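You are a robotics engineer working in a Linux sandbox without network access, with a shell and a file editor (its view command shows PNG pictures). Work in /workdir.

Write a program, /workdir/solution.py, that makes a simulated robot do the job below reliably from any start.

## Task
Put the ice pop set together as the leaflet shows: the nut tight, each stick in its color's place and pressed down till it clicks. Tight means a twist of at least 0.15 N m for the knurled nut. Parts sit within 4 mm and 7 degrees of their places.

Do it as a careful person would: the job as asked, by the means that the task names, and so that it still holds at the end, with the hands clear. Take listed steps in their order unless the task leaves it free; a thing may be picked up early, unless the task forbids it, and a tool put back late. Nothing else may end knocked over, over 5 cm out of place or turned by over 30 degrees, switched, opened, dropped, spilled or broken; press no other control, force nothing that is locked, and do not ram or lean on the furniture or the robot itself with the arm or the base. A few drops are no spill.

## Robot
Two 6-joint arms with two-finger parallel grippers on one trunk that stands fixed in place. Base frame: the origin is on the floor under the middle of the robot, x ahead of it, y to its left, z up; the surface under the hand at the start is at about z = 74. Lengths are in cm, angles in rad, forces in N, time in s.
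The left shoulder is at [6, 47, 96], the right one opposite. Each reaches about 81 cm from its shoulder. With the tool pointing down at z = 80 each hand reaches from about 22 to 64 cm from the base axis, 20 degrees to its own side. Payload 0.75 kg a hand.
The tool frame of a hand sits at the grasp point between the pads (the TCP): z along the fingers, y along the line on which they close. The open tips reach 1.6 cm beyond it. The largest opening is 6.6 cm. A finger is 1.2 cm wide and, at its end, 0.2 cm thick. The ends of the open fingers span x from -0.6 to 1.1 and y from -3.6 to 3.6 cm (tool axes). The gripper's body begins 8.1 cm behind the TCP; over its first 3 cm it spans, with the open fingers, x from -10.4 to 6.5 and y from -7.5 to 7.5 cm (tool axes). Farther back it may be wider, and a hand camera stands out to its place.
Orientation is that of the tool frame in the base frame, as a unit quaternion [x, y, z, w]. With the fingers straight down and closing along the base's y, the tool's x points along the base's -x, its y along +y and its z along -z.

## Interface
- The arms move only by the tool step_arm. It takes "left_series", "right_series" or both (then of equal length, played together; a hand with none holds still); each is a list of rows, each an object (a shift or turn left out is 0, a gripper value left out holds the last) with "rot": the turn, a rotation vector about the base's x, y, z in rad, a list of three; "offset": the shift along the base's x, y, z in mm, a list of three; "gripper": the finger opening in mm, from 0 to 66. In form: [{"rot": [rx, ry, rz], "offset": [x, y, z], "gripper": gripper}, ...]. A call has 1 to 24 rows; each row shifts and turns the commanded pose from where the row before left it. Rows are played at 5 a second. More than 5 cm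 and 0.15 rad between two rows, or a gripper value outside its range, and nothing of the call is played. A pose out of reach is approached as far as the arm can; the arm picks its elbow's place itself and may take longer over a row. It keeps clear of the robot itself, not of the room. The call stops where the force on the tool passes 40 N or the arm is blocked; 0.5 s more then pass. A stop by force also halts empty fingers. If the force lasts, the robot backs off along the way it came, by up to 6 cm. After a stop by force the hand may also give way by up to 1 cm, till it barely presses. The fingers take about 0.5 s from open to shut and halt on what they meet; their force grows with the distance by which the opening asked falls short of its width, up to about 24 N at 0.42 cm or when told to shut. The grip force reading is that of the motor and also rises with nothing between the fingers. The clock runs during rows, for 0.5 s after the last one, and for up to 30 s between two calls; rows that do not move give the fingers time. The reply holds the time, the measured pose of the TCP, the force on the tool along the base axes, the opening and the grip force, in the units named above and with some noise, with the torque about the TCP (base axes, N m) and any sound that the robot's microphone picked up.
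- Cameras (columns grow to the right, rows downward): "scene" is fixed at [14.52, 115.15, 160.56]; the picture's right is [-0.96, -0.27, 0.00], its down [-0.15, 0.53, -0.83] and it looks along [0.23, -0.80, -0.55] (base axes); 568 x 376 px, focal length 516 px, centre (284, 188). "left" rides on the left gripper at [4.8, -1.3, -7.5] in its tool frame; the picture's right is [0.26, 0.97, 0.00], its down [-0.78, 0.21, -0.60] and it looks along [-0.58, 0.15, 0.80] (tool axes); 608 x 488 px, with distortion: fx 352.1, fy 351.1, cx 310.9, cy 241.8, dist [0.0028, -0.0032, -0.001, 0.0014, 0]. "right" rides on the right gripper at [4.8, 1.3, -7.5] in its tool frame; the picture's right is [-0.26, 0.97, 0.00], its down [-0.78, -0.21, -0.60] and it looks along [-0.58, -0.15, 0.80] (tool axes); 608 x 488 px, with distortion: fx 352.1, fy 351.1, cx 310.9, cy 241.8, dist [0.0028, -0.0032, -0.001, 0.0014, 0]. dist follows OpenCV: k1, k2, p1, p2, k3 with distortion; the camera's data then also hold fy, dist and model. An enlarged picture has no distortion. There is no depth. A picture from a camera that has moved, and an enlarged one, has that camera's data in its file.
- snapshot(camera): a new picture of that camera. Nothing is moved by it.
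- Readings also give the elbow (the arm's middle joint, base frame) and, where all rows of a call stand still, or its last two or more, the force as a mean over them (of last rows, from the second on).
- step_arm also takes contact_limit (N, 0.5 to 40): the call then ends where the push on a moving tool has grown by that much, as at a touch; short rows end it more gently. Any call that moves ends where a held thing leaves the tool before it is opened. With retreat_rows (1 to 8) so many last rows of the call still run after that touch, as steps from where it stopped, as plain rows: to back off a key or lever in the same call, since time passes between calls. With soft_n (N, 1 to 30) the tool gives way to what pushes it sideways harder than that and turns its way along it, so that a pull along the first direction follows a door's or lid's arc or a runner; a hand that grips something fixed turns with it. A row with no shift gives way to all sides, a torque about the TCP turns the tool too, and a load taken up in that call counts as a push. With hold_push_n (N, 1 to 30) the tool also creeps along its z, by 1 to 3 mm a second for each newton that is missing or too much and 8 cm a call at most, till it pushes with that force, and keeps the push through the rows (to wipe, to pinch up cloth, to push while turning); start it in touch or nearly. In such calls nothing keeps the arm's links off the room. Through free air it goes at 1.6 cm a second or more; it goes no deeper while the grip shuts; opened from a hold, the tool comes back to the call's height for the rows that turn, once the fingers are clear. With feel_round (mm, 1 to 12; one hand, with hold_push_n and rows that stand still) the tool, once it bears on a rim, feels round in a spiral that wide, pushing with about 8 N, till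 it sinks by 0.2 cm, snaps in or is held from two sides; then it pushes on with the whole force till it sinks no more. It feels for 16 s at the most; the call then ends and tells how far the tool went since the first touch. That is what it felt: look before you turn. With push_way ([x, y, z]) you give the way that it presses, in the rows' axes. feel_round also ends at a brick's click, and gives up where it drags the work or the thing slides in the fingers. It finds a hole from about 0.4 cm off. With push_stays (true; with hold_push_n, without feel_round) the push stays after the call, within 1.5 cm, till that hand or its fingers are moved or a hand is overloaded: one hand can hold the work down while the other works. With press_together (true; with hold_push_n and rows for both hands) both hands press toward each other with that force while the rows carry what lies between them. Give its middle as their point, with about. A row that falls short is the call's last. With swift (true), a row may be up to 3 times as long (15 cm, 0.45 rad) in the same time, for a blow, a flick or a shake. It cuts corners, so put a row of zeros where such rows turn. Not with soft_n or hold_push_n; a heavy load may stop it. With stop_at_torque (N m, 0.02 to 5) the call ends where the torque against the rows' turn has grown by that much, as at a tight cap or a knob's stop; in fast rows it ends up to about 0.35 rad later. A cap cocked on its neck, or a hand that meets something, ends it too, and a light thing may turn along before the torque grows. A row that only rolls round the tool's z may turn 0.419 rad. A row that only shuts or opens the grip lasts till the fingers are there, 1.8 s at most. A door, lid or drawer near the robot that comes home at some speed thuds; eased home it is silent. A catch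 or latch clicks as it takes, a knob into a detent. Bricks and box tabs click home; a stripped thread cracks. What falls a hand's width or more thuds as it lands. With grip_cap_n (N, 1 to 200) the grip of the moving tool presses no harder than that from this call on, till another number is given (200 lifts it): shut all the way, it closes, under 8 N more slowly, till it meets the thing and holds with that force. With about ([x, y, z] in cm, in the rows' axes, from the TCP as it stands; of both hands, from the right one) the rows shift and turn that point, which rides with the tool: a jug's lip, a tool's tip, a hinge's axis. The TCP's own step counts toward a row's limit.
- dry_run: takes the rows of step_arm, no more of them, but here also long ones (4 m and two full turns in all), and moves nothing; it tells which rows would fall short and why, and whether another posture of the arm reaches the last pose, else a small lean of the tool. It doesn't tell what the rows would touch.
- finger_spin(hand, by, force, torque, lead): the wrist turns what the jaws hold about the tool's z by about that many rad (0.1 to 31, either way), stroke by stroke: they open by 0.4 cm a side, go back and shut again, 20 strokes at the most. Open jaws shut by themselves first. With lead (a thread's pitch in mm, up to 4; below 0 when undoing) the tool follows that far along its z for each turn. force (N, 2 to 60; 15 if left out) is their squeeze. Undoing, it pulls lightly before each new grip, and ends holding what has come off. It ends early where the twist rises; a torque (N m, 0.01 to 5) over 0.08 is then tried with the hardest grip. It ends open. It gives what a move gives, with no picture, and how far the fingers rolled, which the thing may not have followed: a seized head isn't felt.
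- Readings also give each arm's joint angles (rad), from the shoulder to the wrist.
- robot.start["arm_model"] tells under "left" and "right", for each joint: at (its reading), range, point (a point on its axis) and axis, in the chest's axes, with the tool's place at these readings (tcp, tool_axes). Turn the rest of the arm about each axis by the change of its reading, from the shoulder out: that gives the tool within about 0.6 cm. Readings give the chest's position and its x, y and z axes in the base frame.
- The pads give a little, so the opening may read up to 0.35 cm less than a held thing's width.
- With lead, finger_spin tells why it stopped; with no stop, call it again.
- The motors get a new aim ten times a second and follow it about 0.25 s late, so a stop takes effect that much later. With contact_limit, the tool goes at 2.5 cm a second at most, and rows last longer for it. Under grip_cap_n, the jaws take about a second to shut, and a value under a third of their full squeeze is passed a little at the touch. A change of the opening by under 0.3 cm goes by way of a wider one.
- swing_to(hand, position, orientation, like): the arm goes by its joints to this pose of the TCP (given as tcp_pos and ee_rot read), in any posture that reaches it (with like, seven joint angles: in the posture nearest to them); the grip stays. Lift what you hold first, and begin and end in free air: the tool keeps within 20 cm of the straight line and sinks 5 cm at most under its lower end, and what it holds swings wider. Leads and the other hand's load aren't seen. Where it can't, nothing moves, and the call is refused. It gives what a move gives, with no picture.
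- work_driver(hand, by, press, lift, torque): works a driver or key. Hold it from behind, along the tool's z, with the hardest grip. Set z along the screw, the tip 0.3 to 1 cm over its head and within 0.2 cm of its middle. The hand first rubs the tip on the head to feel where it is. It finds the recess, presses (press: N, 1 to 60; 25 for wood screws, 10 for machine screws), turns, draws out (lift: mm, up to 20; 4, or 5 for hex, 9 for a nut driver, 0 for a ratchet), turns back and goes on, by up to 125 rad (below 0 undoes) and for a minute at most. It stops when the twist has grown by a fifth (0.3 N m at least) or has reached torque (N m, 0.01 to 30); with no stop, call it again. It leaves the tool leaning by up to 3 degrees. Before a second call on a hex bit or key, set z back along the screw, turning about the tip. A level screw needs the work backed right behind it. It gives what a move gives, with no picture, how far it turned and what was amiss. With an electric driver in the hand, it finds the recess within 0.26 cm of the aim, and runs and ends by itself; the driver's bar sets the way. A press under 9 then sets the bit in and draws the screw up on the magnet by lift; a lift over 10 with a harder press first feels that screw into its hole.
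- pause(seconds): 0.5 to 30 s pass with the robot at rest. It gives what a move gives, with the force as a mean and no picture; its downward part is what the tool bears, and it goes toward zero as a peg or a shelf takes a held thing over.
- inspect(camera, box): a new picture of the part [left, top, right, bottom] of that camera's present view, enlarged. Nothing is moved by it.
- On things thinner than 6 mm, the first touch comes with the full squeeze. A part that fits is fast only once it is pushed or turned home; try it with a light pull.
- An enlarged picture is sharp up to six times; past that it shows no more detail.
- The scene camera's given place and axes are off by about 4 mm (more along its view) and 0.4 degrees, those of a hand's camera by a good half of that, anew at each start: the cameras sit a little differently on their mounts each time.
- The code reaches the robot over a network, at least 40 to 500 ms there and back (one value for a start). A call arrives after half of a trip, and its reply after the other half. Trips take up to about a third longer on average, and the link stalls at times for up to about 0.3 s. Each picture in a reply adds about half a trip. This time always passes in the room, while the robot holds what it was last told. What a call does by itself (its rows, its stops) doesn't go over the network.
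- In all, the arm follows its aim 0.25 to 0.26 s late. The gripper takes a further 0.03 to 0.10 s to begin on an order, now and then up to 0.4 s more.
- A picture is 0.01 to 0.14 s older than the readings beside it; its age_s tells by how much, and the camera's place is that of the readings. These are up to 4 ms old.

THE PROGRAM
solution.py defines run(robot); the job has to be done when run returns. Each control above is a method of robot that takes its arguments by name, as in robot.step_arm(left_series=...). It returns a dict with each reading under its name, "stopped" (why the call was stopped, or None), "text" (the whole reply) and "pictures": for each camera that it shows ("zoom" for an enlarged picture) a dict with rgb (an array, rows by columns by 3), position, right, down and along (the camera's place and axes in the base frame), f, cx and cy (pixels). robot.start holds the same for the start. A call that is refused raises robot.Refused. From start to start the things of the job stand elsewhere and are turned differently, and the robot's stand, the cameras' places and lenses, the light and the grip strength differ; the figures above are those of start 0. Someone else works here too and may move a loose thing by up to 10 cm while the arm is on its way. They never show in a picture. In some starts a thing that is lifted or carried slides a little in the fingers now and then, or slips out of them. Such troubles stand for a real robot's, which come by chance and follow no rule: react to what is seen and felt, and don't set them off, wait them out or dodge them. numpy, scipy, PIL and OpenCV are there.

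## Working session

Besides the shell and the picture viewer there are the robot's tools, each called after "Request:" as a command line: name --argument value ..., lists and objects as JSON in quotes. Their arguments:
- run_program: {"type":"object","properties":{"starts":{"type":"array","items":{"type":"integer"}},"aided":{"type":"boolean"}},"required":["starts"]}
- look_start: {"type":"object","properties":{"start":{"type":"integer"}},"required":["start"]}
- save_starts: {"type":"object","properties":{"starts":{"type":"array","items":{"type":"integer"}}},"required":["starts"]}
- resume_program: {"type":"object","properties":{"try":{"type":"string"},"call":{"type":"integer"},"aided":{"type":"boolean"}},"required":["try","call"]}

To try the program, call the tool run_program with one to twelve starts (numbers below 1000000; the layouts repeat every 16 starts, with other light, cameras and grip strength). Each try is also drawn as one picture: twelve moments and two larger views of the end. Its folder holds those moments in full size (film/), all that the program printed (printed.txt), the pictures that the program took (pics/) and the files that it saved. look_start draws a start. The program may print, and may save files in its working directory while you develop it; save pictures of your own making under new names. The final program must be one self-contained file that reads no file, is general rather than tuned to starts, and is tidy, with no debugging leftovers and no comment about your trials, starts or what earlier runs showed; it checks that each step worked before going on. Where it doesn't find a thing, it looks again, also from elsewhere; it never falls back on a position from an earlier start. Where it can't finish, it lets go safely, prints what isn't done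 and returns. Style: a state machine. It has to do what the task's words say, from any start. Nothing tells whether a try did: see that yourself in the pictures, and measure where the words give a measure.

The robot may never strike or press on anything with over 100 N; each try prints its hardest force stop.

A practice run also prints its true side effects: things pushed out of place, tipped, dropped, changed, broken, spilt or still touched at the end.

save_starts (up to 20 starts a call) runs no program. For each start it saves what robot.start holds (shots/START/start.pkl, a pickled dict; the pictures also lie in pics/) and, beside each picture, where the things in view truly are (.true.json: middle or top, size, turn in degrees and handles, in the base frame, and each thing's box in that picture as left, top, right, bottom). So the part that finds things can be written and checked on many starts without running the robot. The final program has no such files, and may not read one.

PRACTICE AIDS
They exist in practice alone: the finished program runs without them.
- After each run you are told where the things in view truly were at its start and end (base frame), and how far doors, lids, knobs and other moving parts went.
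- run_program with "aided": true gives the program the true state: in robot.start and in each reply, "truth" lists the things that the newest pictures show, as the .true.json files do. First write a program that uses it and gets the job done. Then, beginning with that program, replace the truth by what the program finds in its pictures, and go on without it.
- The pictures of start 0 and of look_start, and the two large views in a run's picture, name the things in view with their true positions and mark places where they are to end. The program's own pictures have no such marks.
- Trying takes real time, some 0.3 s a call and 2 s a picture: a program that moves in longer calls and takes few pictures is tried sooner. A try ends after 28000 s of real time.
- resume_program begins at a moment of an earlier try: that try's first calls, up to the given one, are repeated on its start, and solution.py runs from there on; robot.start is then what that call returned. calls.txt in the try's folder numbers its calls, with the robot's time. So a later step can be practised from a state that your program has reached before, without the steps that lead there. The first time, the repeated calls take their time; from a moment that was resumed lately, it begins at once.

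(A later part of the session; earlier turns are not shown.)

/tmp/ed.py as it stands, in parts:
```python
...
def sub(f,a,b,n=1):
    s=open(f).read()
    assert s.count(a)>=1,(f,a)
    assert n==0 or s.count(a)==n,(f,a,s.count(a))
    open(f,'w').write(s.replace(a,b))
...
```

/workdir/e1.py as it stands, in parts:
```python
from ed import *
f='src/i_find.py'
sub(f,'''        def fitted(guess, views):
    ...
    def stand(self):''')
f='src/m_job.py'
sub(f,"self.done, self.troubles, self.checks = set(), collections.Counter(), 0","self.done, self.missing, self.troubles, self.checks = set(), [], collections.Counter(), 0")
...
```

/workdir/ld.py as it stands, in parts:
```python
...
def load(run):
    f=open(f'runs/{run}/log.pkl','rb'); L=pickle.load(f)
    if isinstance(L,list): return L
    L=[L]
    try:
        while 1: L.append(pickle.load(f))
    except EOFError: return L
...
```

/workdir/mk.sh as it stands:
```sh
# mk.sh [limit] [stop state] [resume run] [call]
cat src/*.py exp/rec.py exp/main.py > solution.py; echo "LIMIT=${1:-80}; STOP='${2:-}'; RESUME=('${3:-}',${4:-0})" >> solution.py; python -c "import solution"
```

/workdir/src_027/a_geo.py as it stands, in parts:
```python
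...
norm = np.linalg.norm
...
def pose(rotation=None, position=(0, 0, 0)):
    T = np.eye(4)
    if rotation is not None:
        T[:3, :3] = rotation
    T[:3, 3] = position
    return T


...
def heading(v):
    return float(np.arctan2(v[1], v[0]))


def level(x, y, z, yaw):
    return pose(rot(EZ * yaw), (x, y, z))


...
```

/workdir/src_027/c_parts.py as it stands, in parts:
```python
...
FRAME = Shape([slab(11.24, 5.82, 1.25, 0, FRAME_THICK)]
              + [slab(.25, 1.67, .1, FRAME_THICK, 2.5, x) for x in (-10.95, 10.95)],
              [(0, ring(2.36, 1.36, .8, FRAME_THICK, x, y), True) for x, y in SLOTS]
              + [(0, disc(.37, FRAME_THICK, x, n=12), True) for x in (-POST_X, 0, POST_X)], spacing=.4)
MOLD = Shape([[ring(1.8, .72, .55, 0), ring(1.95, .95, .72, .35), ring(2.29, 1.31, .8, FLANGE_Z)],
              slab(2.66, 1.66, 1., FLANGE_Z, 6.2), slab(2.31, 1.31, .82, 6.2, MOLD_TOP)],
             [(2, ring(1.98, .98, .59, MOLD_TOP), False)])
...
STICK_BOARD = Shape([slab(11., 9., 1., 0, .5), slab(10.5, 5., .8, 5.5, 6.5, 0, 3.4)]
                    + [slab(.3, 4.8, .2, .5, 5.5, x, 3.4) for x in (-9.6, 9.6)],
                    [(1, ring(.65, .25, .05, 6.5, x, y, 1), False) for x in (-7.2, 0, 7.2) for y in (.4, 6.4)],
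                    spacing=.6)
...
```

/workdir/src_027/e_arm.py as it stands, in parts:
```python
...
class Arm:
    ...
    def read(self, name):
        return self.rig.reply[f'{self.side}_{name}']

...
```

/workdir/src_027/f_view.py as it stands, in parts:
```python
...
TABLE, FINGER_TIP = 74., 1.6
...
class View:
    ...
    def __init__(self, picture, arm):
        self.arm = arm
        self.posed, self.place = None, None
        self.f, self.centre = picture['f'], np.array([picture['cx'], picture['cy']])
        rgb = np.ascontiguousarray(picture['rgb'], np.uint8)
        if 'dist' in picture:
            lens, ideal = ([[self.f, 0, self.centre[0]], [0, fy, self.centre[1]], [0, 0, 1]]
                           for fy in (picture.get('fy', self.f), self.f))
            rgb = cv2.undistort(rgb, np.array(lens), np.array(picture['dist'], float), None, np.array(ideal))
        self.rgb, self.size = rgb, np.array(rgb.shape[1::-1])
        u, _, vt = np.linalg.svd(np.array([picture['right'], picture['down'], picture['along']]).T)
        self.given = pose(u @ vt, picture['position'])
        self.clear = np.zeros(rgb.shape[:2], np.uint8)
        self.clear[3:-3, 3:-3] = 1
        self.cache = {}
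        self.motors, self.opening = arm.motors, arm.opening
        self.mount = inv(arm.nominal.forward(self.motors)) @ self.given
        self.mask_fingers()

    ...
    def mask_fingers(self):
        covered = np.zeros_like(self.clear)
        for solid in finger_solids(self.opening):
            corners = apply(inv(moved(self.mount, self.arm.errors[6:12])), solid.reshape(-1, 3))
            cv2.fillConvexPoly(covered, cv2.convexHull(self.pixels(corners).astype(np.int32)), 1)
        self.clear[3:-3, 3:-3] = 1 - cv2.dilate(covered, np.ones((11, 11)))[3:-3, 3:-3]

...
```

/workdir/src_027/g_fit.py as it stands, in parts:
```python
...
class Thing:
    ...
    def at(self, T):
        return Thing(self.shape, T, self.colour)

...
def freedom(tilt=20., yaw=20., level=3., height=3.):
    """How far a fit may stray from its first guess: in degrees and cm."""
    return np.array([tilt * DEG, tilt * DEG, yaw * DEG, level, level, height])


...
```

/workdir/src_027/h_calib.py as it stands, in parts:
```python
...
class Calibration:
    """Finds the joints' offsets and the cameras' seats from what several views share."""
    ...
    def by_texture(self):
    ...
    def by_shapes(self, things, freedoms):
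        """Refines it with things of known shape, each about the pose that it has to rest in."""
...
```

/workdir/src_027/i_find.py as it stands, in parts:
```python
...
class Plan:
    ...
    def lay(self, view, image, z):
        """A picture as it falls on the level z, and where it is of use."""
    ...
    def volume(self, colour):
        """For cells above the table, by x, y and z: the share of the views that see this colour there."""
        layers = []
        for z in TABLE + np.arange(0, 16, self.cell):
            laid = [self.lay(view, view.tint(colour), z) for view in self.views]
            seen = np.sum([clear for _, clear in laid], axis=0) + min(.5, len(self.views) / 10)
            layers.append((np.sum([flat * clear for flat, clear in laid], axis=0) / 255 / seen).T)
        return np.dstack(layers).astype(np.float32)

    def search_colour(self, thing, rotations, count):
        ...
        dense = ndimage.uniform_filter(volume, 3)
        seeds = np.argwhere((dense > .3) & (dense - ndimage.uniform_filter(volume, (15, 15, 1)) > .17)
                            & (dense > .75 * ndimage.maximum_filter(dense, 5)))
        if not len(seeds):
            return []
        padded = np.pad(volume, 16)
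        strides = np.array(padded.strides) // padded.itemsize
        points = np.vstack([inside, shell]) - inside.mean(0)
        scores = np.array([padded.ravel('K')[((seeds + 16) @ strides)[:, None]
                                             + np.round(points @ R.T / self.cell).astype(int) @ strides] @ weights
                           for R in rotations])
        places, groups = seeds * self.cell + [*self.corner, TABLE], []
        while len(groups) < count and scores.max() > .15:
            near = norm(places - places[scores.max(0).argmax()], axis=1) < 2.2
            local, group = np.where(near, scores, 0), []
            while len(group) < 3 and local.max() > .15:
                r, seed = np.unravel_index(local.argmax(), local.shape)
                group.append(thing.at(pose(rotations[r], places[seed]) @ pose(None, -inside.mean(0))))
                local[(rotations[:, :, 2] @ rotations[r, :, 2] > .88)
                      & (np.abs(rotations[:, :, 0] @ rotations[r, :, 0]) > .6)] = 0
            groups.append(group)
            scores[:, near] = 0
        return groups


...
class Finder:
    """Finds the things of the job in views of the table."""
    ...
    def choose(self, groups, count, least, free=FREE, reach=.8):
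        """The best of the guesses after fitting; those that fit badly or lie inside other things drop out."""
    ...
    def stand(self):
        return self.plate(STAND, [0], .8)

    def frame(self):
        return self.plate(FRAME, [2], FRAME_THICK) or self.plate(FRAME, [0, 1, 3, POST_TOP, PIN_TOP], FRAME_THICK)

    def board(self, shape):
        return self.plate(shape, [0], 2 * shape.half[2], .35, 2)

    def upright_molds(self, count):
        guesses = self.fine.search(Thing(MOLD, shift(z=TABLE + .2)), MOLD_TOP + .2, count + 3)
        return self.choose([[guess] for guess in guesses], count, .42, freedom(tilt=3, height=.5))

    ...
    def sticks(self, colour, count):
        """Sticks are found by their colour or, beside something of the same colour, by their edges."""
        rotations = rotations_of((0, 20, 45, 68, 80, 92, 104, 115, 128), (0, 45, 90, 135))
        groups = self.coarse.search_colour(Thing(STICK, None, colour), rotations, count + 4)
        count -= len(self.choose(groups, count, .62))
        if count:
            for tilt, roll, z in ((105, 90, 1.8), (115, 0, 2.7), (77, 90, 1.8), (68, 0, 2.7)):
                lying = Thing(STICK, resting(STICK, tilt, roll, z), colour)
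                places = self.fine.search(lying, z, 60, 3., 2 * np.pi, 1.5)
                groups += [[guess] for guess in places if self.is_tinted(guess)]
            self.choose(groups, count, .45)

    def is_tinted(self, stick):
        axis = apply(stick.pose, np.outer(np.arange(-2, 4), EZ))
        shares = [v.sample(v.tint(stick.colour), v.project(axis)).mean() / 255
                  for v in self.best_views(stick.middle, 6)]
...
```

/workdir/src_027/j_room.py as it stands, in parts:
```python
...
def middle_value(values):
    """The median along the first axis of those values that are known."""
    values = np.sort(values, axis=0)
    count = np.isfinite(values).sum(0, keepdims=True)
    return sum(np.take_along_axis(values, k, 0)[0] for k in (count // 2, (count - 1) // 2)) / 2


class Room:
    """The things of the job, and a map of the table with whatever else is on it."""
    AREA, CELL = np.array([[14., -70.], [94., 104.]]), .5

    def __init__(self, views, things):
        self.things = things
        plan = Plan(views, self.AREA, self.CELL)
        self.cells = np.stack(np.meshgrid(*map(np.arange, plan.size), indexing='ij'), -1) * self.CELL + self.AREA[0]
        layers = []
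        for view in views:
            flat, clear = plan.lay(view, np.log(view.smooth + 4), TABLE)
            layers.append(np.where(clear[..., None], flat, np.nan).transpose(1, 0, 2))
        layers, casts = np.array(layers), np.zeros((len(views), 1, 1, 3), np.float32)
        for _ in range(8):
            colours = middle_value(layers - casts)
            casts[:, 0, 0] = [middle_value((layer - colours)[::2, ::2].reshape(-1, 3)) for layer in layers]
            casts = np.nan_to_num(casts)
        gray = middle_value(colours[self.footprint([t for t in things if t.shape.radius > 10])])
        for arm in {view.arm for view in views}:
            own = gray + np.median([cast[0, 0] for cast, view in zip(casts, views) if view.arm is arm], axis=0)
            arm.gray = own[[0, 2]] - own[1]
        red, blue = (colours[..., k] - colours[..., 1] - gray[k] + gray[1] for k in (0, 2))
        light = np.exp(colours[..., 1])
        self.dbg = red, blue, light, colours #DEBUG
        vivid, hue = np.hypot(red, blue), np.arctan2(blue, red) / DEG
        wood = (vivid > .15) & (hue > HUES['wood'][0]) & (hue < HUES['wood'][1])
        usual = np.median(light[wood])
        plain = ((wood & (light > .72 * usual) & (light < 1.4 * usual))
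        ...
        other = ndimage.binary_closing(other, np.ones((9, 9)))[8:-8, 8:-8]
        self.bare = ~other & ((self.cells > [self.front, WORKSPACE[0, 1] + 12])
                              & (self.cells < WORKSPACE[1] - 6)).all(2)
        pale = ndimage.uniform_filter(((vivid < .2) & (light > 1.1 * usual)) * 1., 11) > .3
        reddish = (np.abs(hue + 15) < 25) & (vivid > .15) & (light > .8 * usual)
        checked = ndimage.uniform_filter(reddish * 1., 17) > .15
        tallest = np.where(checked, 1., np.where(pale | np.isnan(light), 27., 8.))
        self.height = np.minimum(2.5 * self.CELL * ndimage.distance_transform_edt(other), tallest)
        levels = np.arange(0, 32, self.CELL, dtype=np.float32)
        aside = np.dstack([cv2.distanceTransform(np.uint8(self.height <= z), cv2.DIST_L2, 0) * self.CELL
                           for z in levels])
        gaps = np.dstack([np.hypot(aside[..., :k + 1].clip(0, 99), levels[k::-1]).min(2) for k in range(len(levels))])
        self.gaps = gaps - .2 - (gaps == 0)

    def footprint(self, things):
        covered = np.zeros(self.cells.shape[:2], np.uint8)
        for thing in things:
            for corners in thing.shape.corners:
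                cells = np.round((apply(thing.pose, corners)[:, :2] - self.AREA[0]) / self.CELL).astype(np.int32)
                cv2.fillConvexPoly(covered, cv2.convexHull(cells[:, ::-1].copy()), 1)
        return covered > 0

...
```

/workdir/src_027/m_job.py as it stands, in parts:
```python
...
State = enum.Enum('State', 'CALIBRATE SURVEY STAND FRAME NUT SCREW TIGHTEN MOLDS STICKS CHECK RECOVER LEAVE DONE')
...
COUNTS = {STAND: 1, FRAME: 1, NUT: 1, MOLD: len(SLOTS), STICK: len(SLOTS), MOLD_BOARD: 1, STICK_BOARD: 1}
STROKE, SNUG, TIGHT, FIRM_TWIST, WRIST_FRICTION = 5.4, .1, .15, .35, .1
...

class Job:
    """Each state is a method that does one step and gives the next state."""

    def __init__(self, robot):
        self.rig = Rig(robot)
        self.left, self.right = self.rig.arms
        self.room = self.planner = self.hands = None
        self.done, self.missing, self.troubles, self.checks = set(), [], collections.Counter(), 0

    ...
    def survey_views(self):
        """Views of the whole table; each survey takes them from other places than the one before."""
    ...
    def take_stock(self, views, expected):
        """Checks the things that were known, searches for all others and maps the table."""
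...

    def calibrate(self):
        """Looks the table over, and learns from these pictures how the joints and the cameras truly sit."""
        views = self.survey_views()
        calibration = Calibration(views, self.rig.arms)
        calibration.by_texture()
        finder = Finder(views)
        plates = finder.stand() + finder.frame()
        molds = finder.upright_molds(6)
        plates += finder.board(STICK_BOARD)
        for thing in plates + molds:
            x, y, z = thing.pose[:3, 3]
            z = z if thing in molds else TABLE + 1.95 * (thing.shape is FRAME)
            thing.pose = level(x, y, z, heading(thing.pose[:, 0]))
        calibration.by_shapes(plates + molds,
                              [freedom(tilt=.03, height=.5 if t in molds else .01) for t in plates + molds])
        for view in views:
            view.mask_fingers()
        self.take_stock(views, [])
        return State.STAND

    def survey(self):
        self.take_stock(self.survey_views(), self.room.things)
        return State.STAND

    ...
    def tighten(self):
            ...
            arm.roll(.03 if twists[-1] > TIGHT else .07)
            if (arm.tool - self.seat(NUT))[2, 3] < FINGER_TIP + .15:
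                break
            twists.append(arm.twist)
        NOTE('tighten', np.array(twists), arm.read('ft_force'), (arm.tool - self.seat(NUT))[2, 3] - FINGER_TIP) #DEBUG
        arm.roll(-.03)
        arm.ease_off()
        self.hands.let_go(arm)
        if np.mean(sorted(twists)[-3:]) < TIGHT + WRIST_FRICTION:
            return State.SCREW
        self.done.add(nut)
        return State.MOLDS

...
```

```bash
cd /workdir; free -m; cat off.py; cat ld.py | head -40; dmesg 2>/dev/null | tail -5
```

```text
               total        used        free      shared  buff/cache   available
Mem:            3984         359        3647          13         203        3625
Swap:              0           0           0
from ld import *
import time,json,os,sys
exec(''.join(open(f).read() for f in sorted(glob.glob('src/*.py'))))
ZO={'ice pop stand':4.35,'slotted frame':1.25,'ice pop mold':4.4,'knurled nut':.85,'mold drying board':1.5,'stick drying board':3.25}
def survey(run,cal=True):
    L=load(run)
    class R: start=L[0][2]
    g=Rig(R); V=[]; truth={}
    for n,k,r in L:
        g.reply.update(r)
        for t in r.get('truth',[]): truth[(t['name'],tuple(np.round(t['centre'][:2])))]=t
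        if n=='snapshot' and k['camera']!='scene':
            a=getattr(g,k['camera']); V.append(View(pic(r),a))
    f=f'v/cal_{run}.pkl'
    if cal and os.path.exists(f):
        e,g.points=pickle.load(open(f,'rb'))
        for a,x in zip(g.arms,e): a.adopt(x)
        for v in V: v.mask_fingers()
    return g,V,list(truth.values())

def CHECKPOINT(*a): pass
def NOTE(*a,keep=None):
    if os.environ.get('V'): print('     ',*[('%.2f'%x if isinstance(x,float) else x) for x in a])
SH={'stand':STAND,'frame':FRAME,'mold':MOLD,'stick':STICK,'nut':NUT,'mold board':MOLD_BOARD,'stick board':STICK_BOARD}
def things(run): return [Thing(SH[n],T,c) for n,T,c in pickle.load(open(f'v/things_{run}.pkl','rb'))]
def overlay(v,ts,others=(),size=300,margin=1.1,full=False):
    c=v.project(ts[0].middle); r=ts[0].shape.radius*v.f/norm(v.pose[:3,3]-ts[0].middle)*margin; sc=size/2/r
    if full: sc=full; c=np.zeros(2); r=0
    im=cv2.warpAffine(v.rgb[:,:,::-1],np.array([[sc,0,-(c[0]-r)*sc],[0,sc,-(c[1]-r)*sc]]),tuple((v.size*sc).astype(int)) if full else (size,size),flags=cv2.INTER_CUBIC)
    for t in ts:
        e=Edges(v,t,.3,[o for o in list(others)+list(ts) if o is not t])
        if len(e.points):
            for u,l in zip(v.project(apply(t.pose,e.points)),e.match(t.pose,.07)[1]): cv2.circle(im,tuple(np.round((u-c+r)*sc*8).astype(int)),8,(0,int(255*min(1,l*1.5)),int(255*min(1,2-2*l))),-1,cv2.LINE_AA,3)
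    return im
def job(run):
    """views by call number, checkpoints, kept fits"""
    L=load(run); P,K=pickle.load(open(f'runs/{run}/points.pkl','rb'))
    class R: start=L[0][2]
    p=P[min(P)]; R.start={**p['start'],**R.start}
    g=Rig(R); V={}
    for a,e,gr in zip(g.arms,p['errors'],p['gray']): a.adopt(e); a.gray=gr
    class Lazy(dict):
        def __missing__(s,i):
            g.reply.update(S[i]); return View(pic(L[i][2]),getattr(g,L[i][1]['camera']))
    S={}
    for i,(n,k,r) in enumerate(L):
        g.reply.update(r)
        if n=='snapshot' and k['camera']!='scene': S[i]=dict(g.reply)
    V=Lazy(); V.calls=list(S); g.log=L
    return g,V,P,[(i,w,[Thing(SH[n],T,c) for n,T,c in ts]) for i,w,ts in K]

def from_quaternion(q):
    q = unit(q)
    return rot(unit(q[:3]) * 2 * np.arctan2(norm(q[:3]), q[3]))


def wrap(angle, period=2 * np.pi):
    return (angle + period / 2) % period - period / 2


import pickle,cv2,numpy as np,glob
np.set_printoptions(precision=2,suppress=True,linewidth=170)
def load(run):
    f=open(f'runs/{run}/log.pkl','rb'); L=pickle.load(f)
    if isinstance(L,list): return L
    L=[L]
    try:
        while 1: L.append(pickle.load(f))
    except EOFError: return L
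def img(run,i,c): return cv2.imread(f'runs/{run}/pics/{i:03d}_{c}.png')
def sheet(ims,n,path,sc=1.0):
    ims=list(ims); h=max(i.shape[0] for i in ims); w=max(i.shape[1] for i in ims)
    ims=[cv2.copyMakeBorder(i,0,h-i.shape[0],0,w-i.shape[1],0) for i in ims]
    while len(ims)%n: ims.append(ims[0]*0)
    S=np.vstack([np.hstack(ims[k:k+n]) for k in range(0,len(ims),n)])
    cv2.imwrite(path,cv2.resize(S,None,fx=sc,fy=sc,interpolation=cv2.INTER_AREA if sc<1 else cv2.INTER_CUBIC))
def pic(r,c=None):
    p=r['pictures']; p=dict(p[c] if c else next(iter(p.values()))); p['rgb']=cv2.imdecode(p['rgb'],1); return p
def bgr(r,c=None): return pic(r,c)['rgb'][:,:,::-1].copy()
```

```bash
cd /workdir && export OMP_NUM_THREADS=1 && python - <<'EOF'
from ed import *
f='src/i_find.py'
between_ok=True
s=open(f).read()
a=s.index("        scores = np.array([padded.ravel('K')"); b=s.index("            groups.append(group)")
s=s[:a]+'''        starts, scores = (seeds + 16) @ strides, np.zeros((len(rotations), len(seeds)), np.float32)
        for row, R in zip(scores, rotations):
            offsets = np.round(points @ R.T / self.cell).astype(int) @ strides
            for k in range(0, len(seeds), 2048):
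                row[k:k + 2048] = padded.ravel('K')[starts[k:k + 2048, None] + offsets] @ weights
        places, groups = seeds * self.cell + [*self.corner, TABLE], []
        while len(groups) < count and scores.max() > .15:
            near = norm(places - places[scores.max(0).argmax()], axis=1) < 2.2
            local, group = scores[:, near], []
            while len(group) < 3 and local.max() > .15:
                r, seed = np.unravel_index(local.argmax(), local.shape)
                group.append(thing.at(pose(rotations[r], places[near][seed]) @ pose(None, -inside.mean(0))))
                local[(rotations[:, :, 2] @ rotations[r, :, 2] > .88)
                      & (np.abs(rotations[:, :, 0] @ rotations[r, :, 0]) > .6)] = 0
'''+s[b:]
open(f,'w').write(s)

f='src/j_room.py'
s=open(f).read()
a=s.index("        layers = []\n"); b=s.index("        gray = middle_value(")
s=s[:a]+"        colours, casts = table_colours(plan)\n"+s[b:]
a=s.index("        levels = np.arange(0, 32"); b=s.index("\n    def footprint")
print(s[a:b])
s=s[:a]+"        self.gaps = gaps_over(self.height, self.CELL)\n"+s[b:]
s=s.replace('''class Room:''','''def table_colours(plan):
    """The logarithm of the table's colour in each cell of a plan, and each view's colour cast."""
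    layers = np.zeros((len(plan.views), *plan.size, 3), np.float32)
    for layer, view in zip(layers, plan.views):
        flat, clear = plan.lay(view, np.log(view.smooth + 4), TABLE)
        layer[:] = np.where(clear[..., None], flat, np.nan).transpose(1, 0, 2)
    casts = np.zeros((len(layers), 3), np.float32)
    for _ in range(8):
        colours = np.array([middle_value(strip - casts[:, None]) for strip in layers.swapaxes(0, 1)])
        casts = np.nan_to_num([middle_value((layer - colours)[::2, ::2].reshape(-1, 3)) for layer in layers])
    return colours, casts


def gaps_over(height, cell):
    """For cells above the table, by x, y and z: how far each is from a relief of these heights."""
    levels = np.arange(0, 32, cell, dtype=np.float32)
    gaps = np.full((*height.shape, len(levels)), np.inf, np.float32)
    for k, z in enumerate(levels):
        aside = (cv2.distanceTransform(np.uint8(height <= z), cv2.DIST_L2, 0) * cell).clip(0, 99)
        for strip, across in zip(gaps, aside):
            strip[:, k:] = np.minimum(strip[:, k:], np.hypot(across[:, None], levels[k:] - z))
    gaps[gaps == 0] = -1
    gaps -= .2
    return gaps


class Room:''',1)
s=s.replace("own = gray + np.median([cast[0, 0] for cast, view","own = gray + np.median([cast for cast, view")
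open(f,'w').write(s)
EOF
grep -n "\.height" src/*.py exp/main.py t13.py | head; timeout 500 python t64.py 026_start52 new; cat > t65.py <<'EOF'
import pickle,sys,numpy as np
a,b=(pickle.load(open(f'/tmp/cal_{sys.argv[1]}_{k}.pkl','rb')) for k in ('old','new'))
print('errors',np.abs(np.array(a[0])-b[0]).max(),'things',len(a[1]),len(b[1]),max(np.abs(x[2]-y[2]).max() for x,y in zip(a[1],b[1])),'gaps',np.abs(a[2]-b[2]).max(),a[2].dtype,b[2].dtype,'bare',(a[3]!=b[3]).sum())
EOF
python t65.py 026_start52
```

```text
        levels = np.arange(0, 32, self.CELL, dtype=np.float32)
        aside = np.dstack([cv2.distanceTransform(np.uint8(self.height <= z), cv2.DIST_L2, 0) * self.CELL
                           for z in levels])
        gaps = np.dstack([np.hypot(aside[..., :k + 1].clip(0, 99), levels[k::-1]).min(2) for k in range(len(levels))])
        self.gaps = gaps - .2 - (gaps == 0)

src/j_room.py:105:        self.height = np.minimum(2.5 * self.CELL * ndimage.distance_transform_edt(other), tallest)
src/j_room.py:106:        self.gaps = gaps_over(self.height, self.CELL)
import {'VmHWM': 92, 'VmRSS': 91, 'RssAnon': 48}
views {'VmHWM': 151, 'VmRSS': 151, 'RssAnon': 104}
Calibration.__init__         {'VmHWM': 256, 'VmRSS': 172, 'RssAnon': 121} 5.5s
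Calibration.by_texture       {'VmHWM': 190, 'VmRSS': 190, 'RssAnon': 134} 3.3s
Finder.stand                 {'VmHWM': 221, 'VmRSS': 221, 'RssAnon': 163} 2.1s
Finder.frame                 {'VmHWM': 237, 'VmRSS': 237, 'RssAnon': 179} 2.1s
Finder.upright_molds         {'VmHWM': 238, 'VmRSS': 238, 'RssAnon': 180} 1.3s
Finder.board                 {'VmHWM': 241, 'VmRSS': 241, 'RssAnon': 183} 2.4s
Calibration.by_shapes        {'VmHWM': 284, 'VmRSS': 263, 'RssAnon': 205} 6.1s
Finder.stand                 {'VmHWM': 263, 'VmRSS': 236, 'RssAnon': 178} 2.1s
Finder.frame                 {'VmHWM': 250, 'VmRSS': 250, 'RssAnon': 192} 2.0s
Finder.upright_molds         {'VmHWM': 252, 'VmRSS': 252, 'RssAnon': 194} 1.2s
Finder.board                 {'VmHWM': 260, 'VmRSS': 260, 'RssAnon': 202} 3.5s
Finder.board                 {'VmHWM': 260, 'VmRSS': 260, 'RssAnon': 202} 2.4s
Room.__init__                {'VmHWM': 284, 'VmRSS': 265, 'RssAnon': 207} 1.1s
Finder.sticks                {'VmHWM': 295, 'VmRSS': 295, 'RssAnon': 237} 1.8s
Finder.sticks                {'VmHWM': 307, 'VmRSS': 307, 'RssAnon': 248} 2.1s
Finder.sticks                {'VmHWM': 343, 'VmRSS': 312, 'RssAnon': 253} 13.5s
Finder.nut                   {'VmHWM': 312, 'VmRSS': 312, 'RssAnon': 254} 7.6s
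Room.__init__                {'VmHWM': 319, 'VmRSS': 319, 'RssAnon': 261} 1.1s
end {'VmHWM': 319, 'VmRSS': 319, 'RssAnon': 261}
freed {'VmHWM': 322, 'VmRSS': 322, 'RssAnon': 264}
errors 0.0 things 17 17 0.0 gaps 0.0 float32 float32 bare 0
```

```bash
cd /workdir && export OMP_NUM_THREADS=1 && python - <<'EOF'
from ed import *
f='src/m_job.py'
s=open(f).read()
a=s.index('    def calibrate(self):'); b=s.index('    def survey(self):')
s=s[:a]+'''    def calibrate(self):
        views = self.survey_views()
        calibrate_arms(views, self.rig.arms)
        self.take_stock(views, [])
        return State.STAND

'''+s[b:]
s=s.replace('''class Job:''','''def calibrate_arms(views, arms):
    """Learns from views of the table how the joints and the cameras truly sit."""
    calibration = Calibration(views, arms)
    calibration.by_texture()
    finder = Finder(views)
    plates = finder.stand() + finder.frame()
    molds = finder.upright_molds(COUNTS[MOLD])
    plates += finder.board(STICK_BOARD)
    for thing in plates + molds:
        x, y, z = thing.pose[:3, 3]
        z = z if thing in molds else TABLE + 1.95 * (thing.shape is FRAME)
        thing.pose = level(x, y, z, heading(thing.pose[:, 0]))
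    calibration.by_shapes(plates + molds, [freedom(tilt=.03, height=.5 if t in molds else .01) for t in plates + molds])
    for view in views:
        view.mask_fingers()


class Job:''',1)
old='''        if np.mean(sorted(twists)[-3:]) < TIGHT + WRIST_FRICTION:
            return State.SCREW
'''
assert old in s
s=s.replace(old,'''        twist = np.mean(sorted(twists)[-3:])
        if twist < TIGHT + WRIST_FRICTION:
            return State.SCREW
        print(f'The nut has taken a twist of {twist:.2f} N m.')
''')
open(f,'w').write(s)
sub('src/j_room.py','''        self.height = np.minimum(2.5 * self.CELL * ndimage.distance_transform_edt(other), tallest)
        self.gaps = gaps_over(self.height, self.CELL)''','''        self.gaps = gaps_over(np.minimum(2.5 * self.CELL * ndimage.distance_transform_edt(other), tallest), self.CELL)''')
sub('src/i_find.py','''            self.choose(groups, count, .45)

    def is_tinted''','''            self.choose(groups, count, .45)
        for view in self.views:
            view.tints.clear()

    def is_tinted''')
s=open('src/f_view.py').read().replace('self.cache','self.tints'); open('src/f_view.py','w').write(s)
EOF
cat ed.py | head -12; grep -n "height\b" exp/main.py exp/rec.py | head; timeout 500 python t64.py 026_start52 new | tail -12; python t65.py 026_start52; cat exp/main.py | head -60
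```

```text
import sys
def sub(f,a,b,n=1):
    s=open(f).read()
    assert s.count(a)>=1,(f,a)
    assert n==0 or s.count(a)==n,(f,a,s.count(a))
    open(f,'w').write(s.replace(a,b))
def between(f,a,b,new):
    s=open(f).read(); i=s.index(a); j=s.index(b,i+1) if b else len(s)
    open(f,'w').write(s[:i]+new+s[j:])
Finder.frame                 {'VmHWM': 238, 'VmRSS': 238, 'RssAnon': 180} 2.1s
Finder.upright_molds         {'VmHWM': 240, 'VmRSS': 240, 'RssAnon': 181} 1.3s
Finder.board                 {'VmHWM': 246, 'VmRSS': 246, 'RssAnon': 188} 3.7s
Finder.board                 {'VmHWM': 247, 'VmRSS': 247, 'RssAnon': 189} 2.7s
Room.__init__                {'VmHWM': 271, 'VmRSS': 255, 'RssAnon': 196} 1.1s
Finder.sticks                {'VmHWM': 281, 'VmRSS': 281, 'RssAnon': 223} 1.9s
Finder.sticks                {'VmHWM': 283, 'VmRSS': 283, 'RssAnon': 224} 2.1s
Finder.sticks                {'VmHWM': 314, 'VmRSS': 283, 'RssAnon': 224} 13.5s
Finder.nut                   {'VmHWM': 283, 'VmRSS': 283, 'RssAnon': 224} 7.4s
Room.__init__                {'VmHWM': 283, 'VmRSS': 283, 'RssAnon': 224} 1.1s
end {'VmHWM': 283, 'VmRSS': 283, 'RssAnon': 224}
freed {'VmHWM': 283, 'VmRSS': 283, 'RssAnon': 224}
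errors 0.0 things 17 17 0.0 gaps 0.0 float32 float32 bare 0
import os, traceback
REC=None; KEPT=[]; POINTS={}; COUNT=[0]
def NOTE(*a,keep=None):
    REC.note(*[x for x in a if x is not None])
    if keep: KEPT.append((len(REC.log)-1,a[0],[(t.name,t.pose.copy(),t.colour) for t in keep]))
def CHECKPOINT(J,state):
    COUNT[0]+=1
    NOTE('STATE',state.name,'clock',float(J.rig.reply['clock']),'cpu',time.process_time(),'MB',__import__('resource').getrusage(0).ru_maxrss>>10)
    if J.room:
        POINTS[len(REC.log)-1]=dict(state=state.name,start={k:v for k,v in J.rig.reply.items() if k!='pictures'},errors=[a.errors for a in J.rig.arms],gray=[a.gray for a in J.rig.arms],
            things=[(t.name,t.pose.copy(),t.colour) for t in J.room.things],room={k:v for k,v in J.room.__dict__.items() if k not in('things','dbg')},done=[t in J.done for t in J.room.things])
        pickle.dump((POINTS,KEPT),open('points.pkl','wb'))
    if COUNT[0]>LIMIT or state.name==STOP: raise SystemError('limit')
def run(robot):
    global REC
    REC=Rec(robot); state=State.CALIBRATE; P=None
    if robot.start['clock']>1:
        P=pickle.load(open(f'/workdir/runs/{RESUME[0]}/points.pkl','rb'))[0][RESUME[1]]
        REC.start={**P['start'],**robot.start,'arm_model':P['start']['arm_model']}
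    J=Job(REC)
    if P:
        SH={'stand':STAND,'frame':FRAME,'mold':MOLD,'stick':STICK,'nut':NUT,'mold board':MOLD_BOARD,'stick board':STICK_BOARD}
        for a,e,g in zip(J.rig.arms,P['errors'],P['gray']): a.adopt(e); a.gray=g; a.find_aim()
        R=J.room=Room.__new__(Room); R.__dict__.update(P['room']); R.things=[Thing(SH[n],T,c) for n,T,c in P['things']]
        J.planner,J.hands,J.done,state=Planner(J.rig,R),Hands(J.rig,R),{t for t,d in zip(R.things,P.get('done',[])) if d},State[P['state']]
    try: J.run(state); print('lacks',J.lacks()); NOTE('END',J.lacks())
    except SystemError: print('stopped by the harness')
    except Exception: print(traceback.format_exc()[-700:]); NOTE(traceback.format_exc())
    finally: REC.save(); pickle.dump((POINTS,KEPT),open('points.pkl','wb'))
```

```bash
cd /workdir && for d in runs/026_* runs/025_*; do echo -n "$(grep STATE $d/trace.txt | tail -1 | awk '{print $NF}') "; done; echo; sh mk.sh 200
```

```text
443 385 436 437 410 425 438 423 426 439 449 426 447 441 388 423 
```

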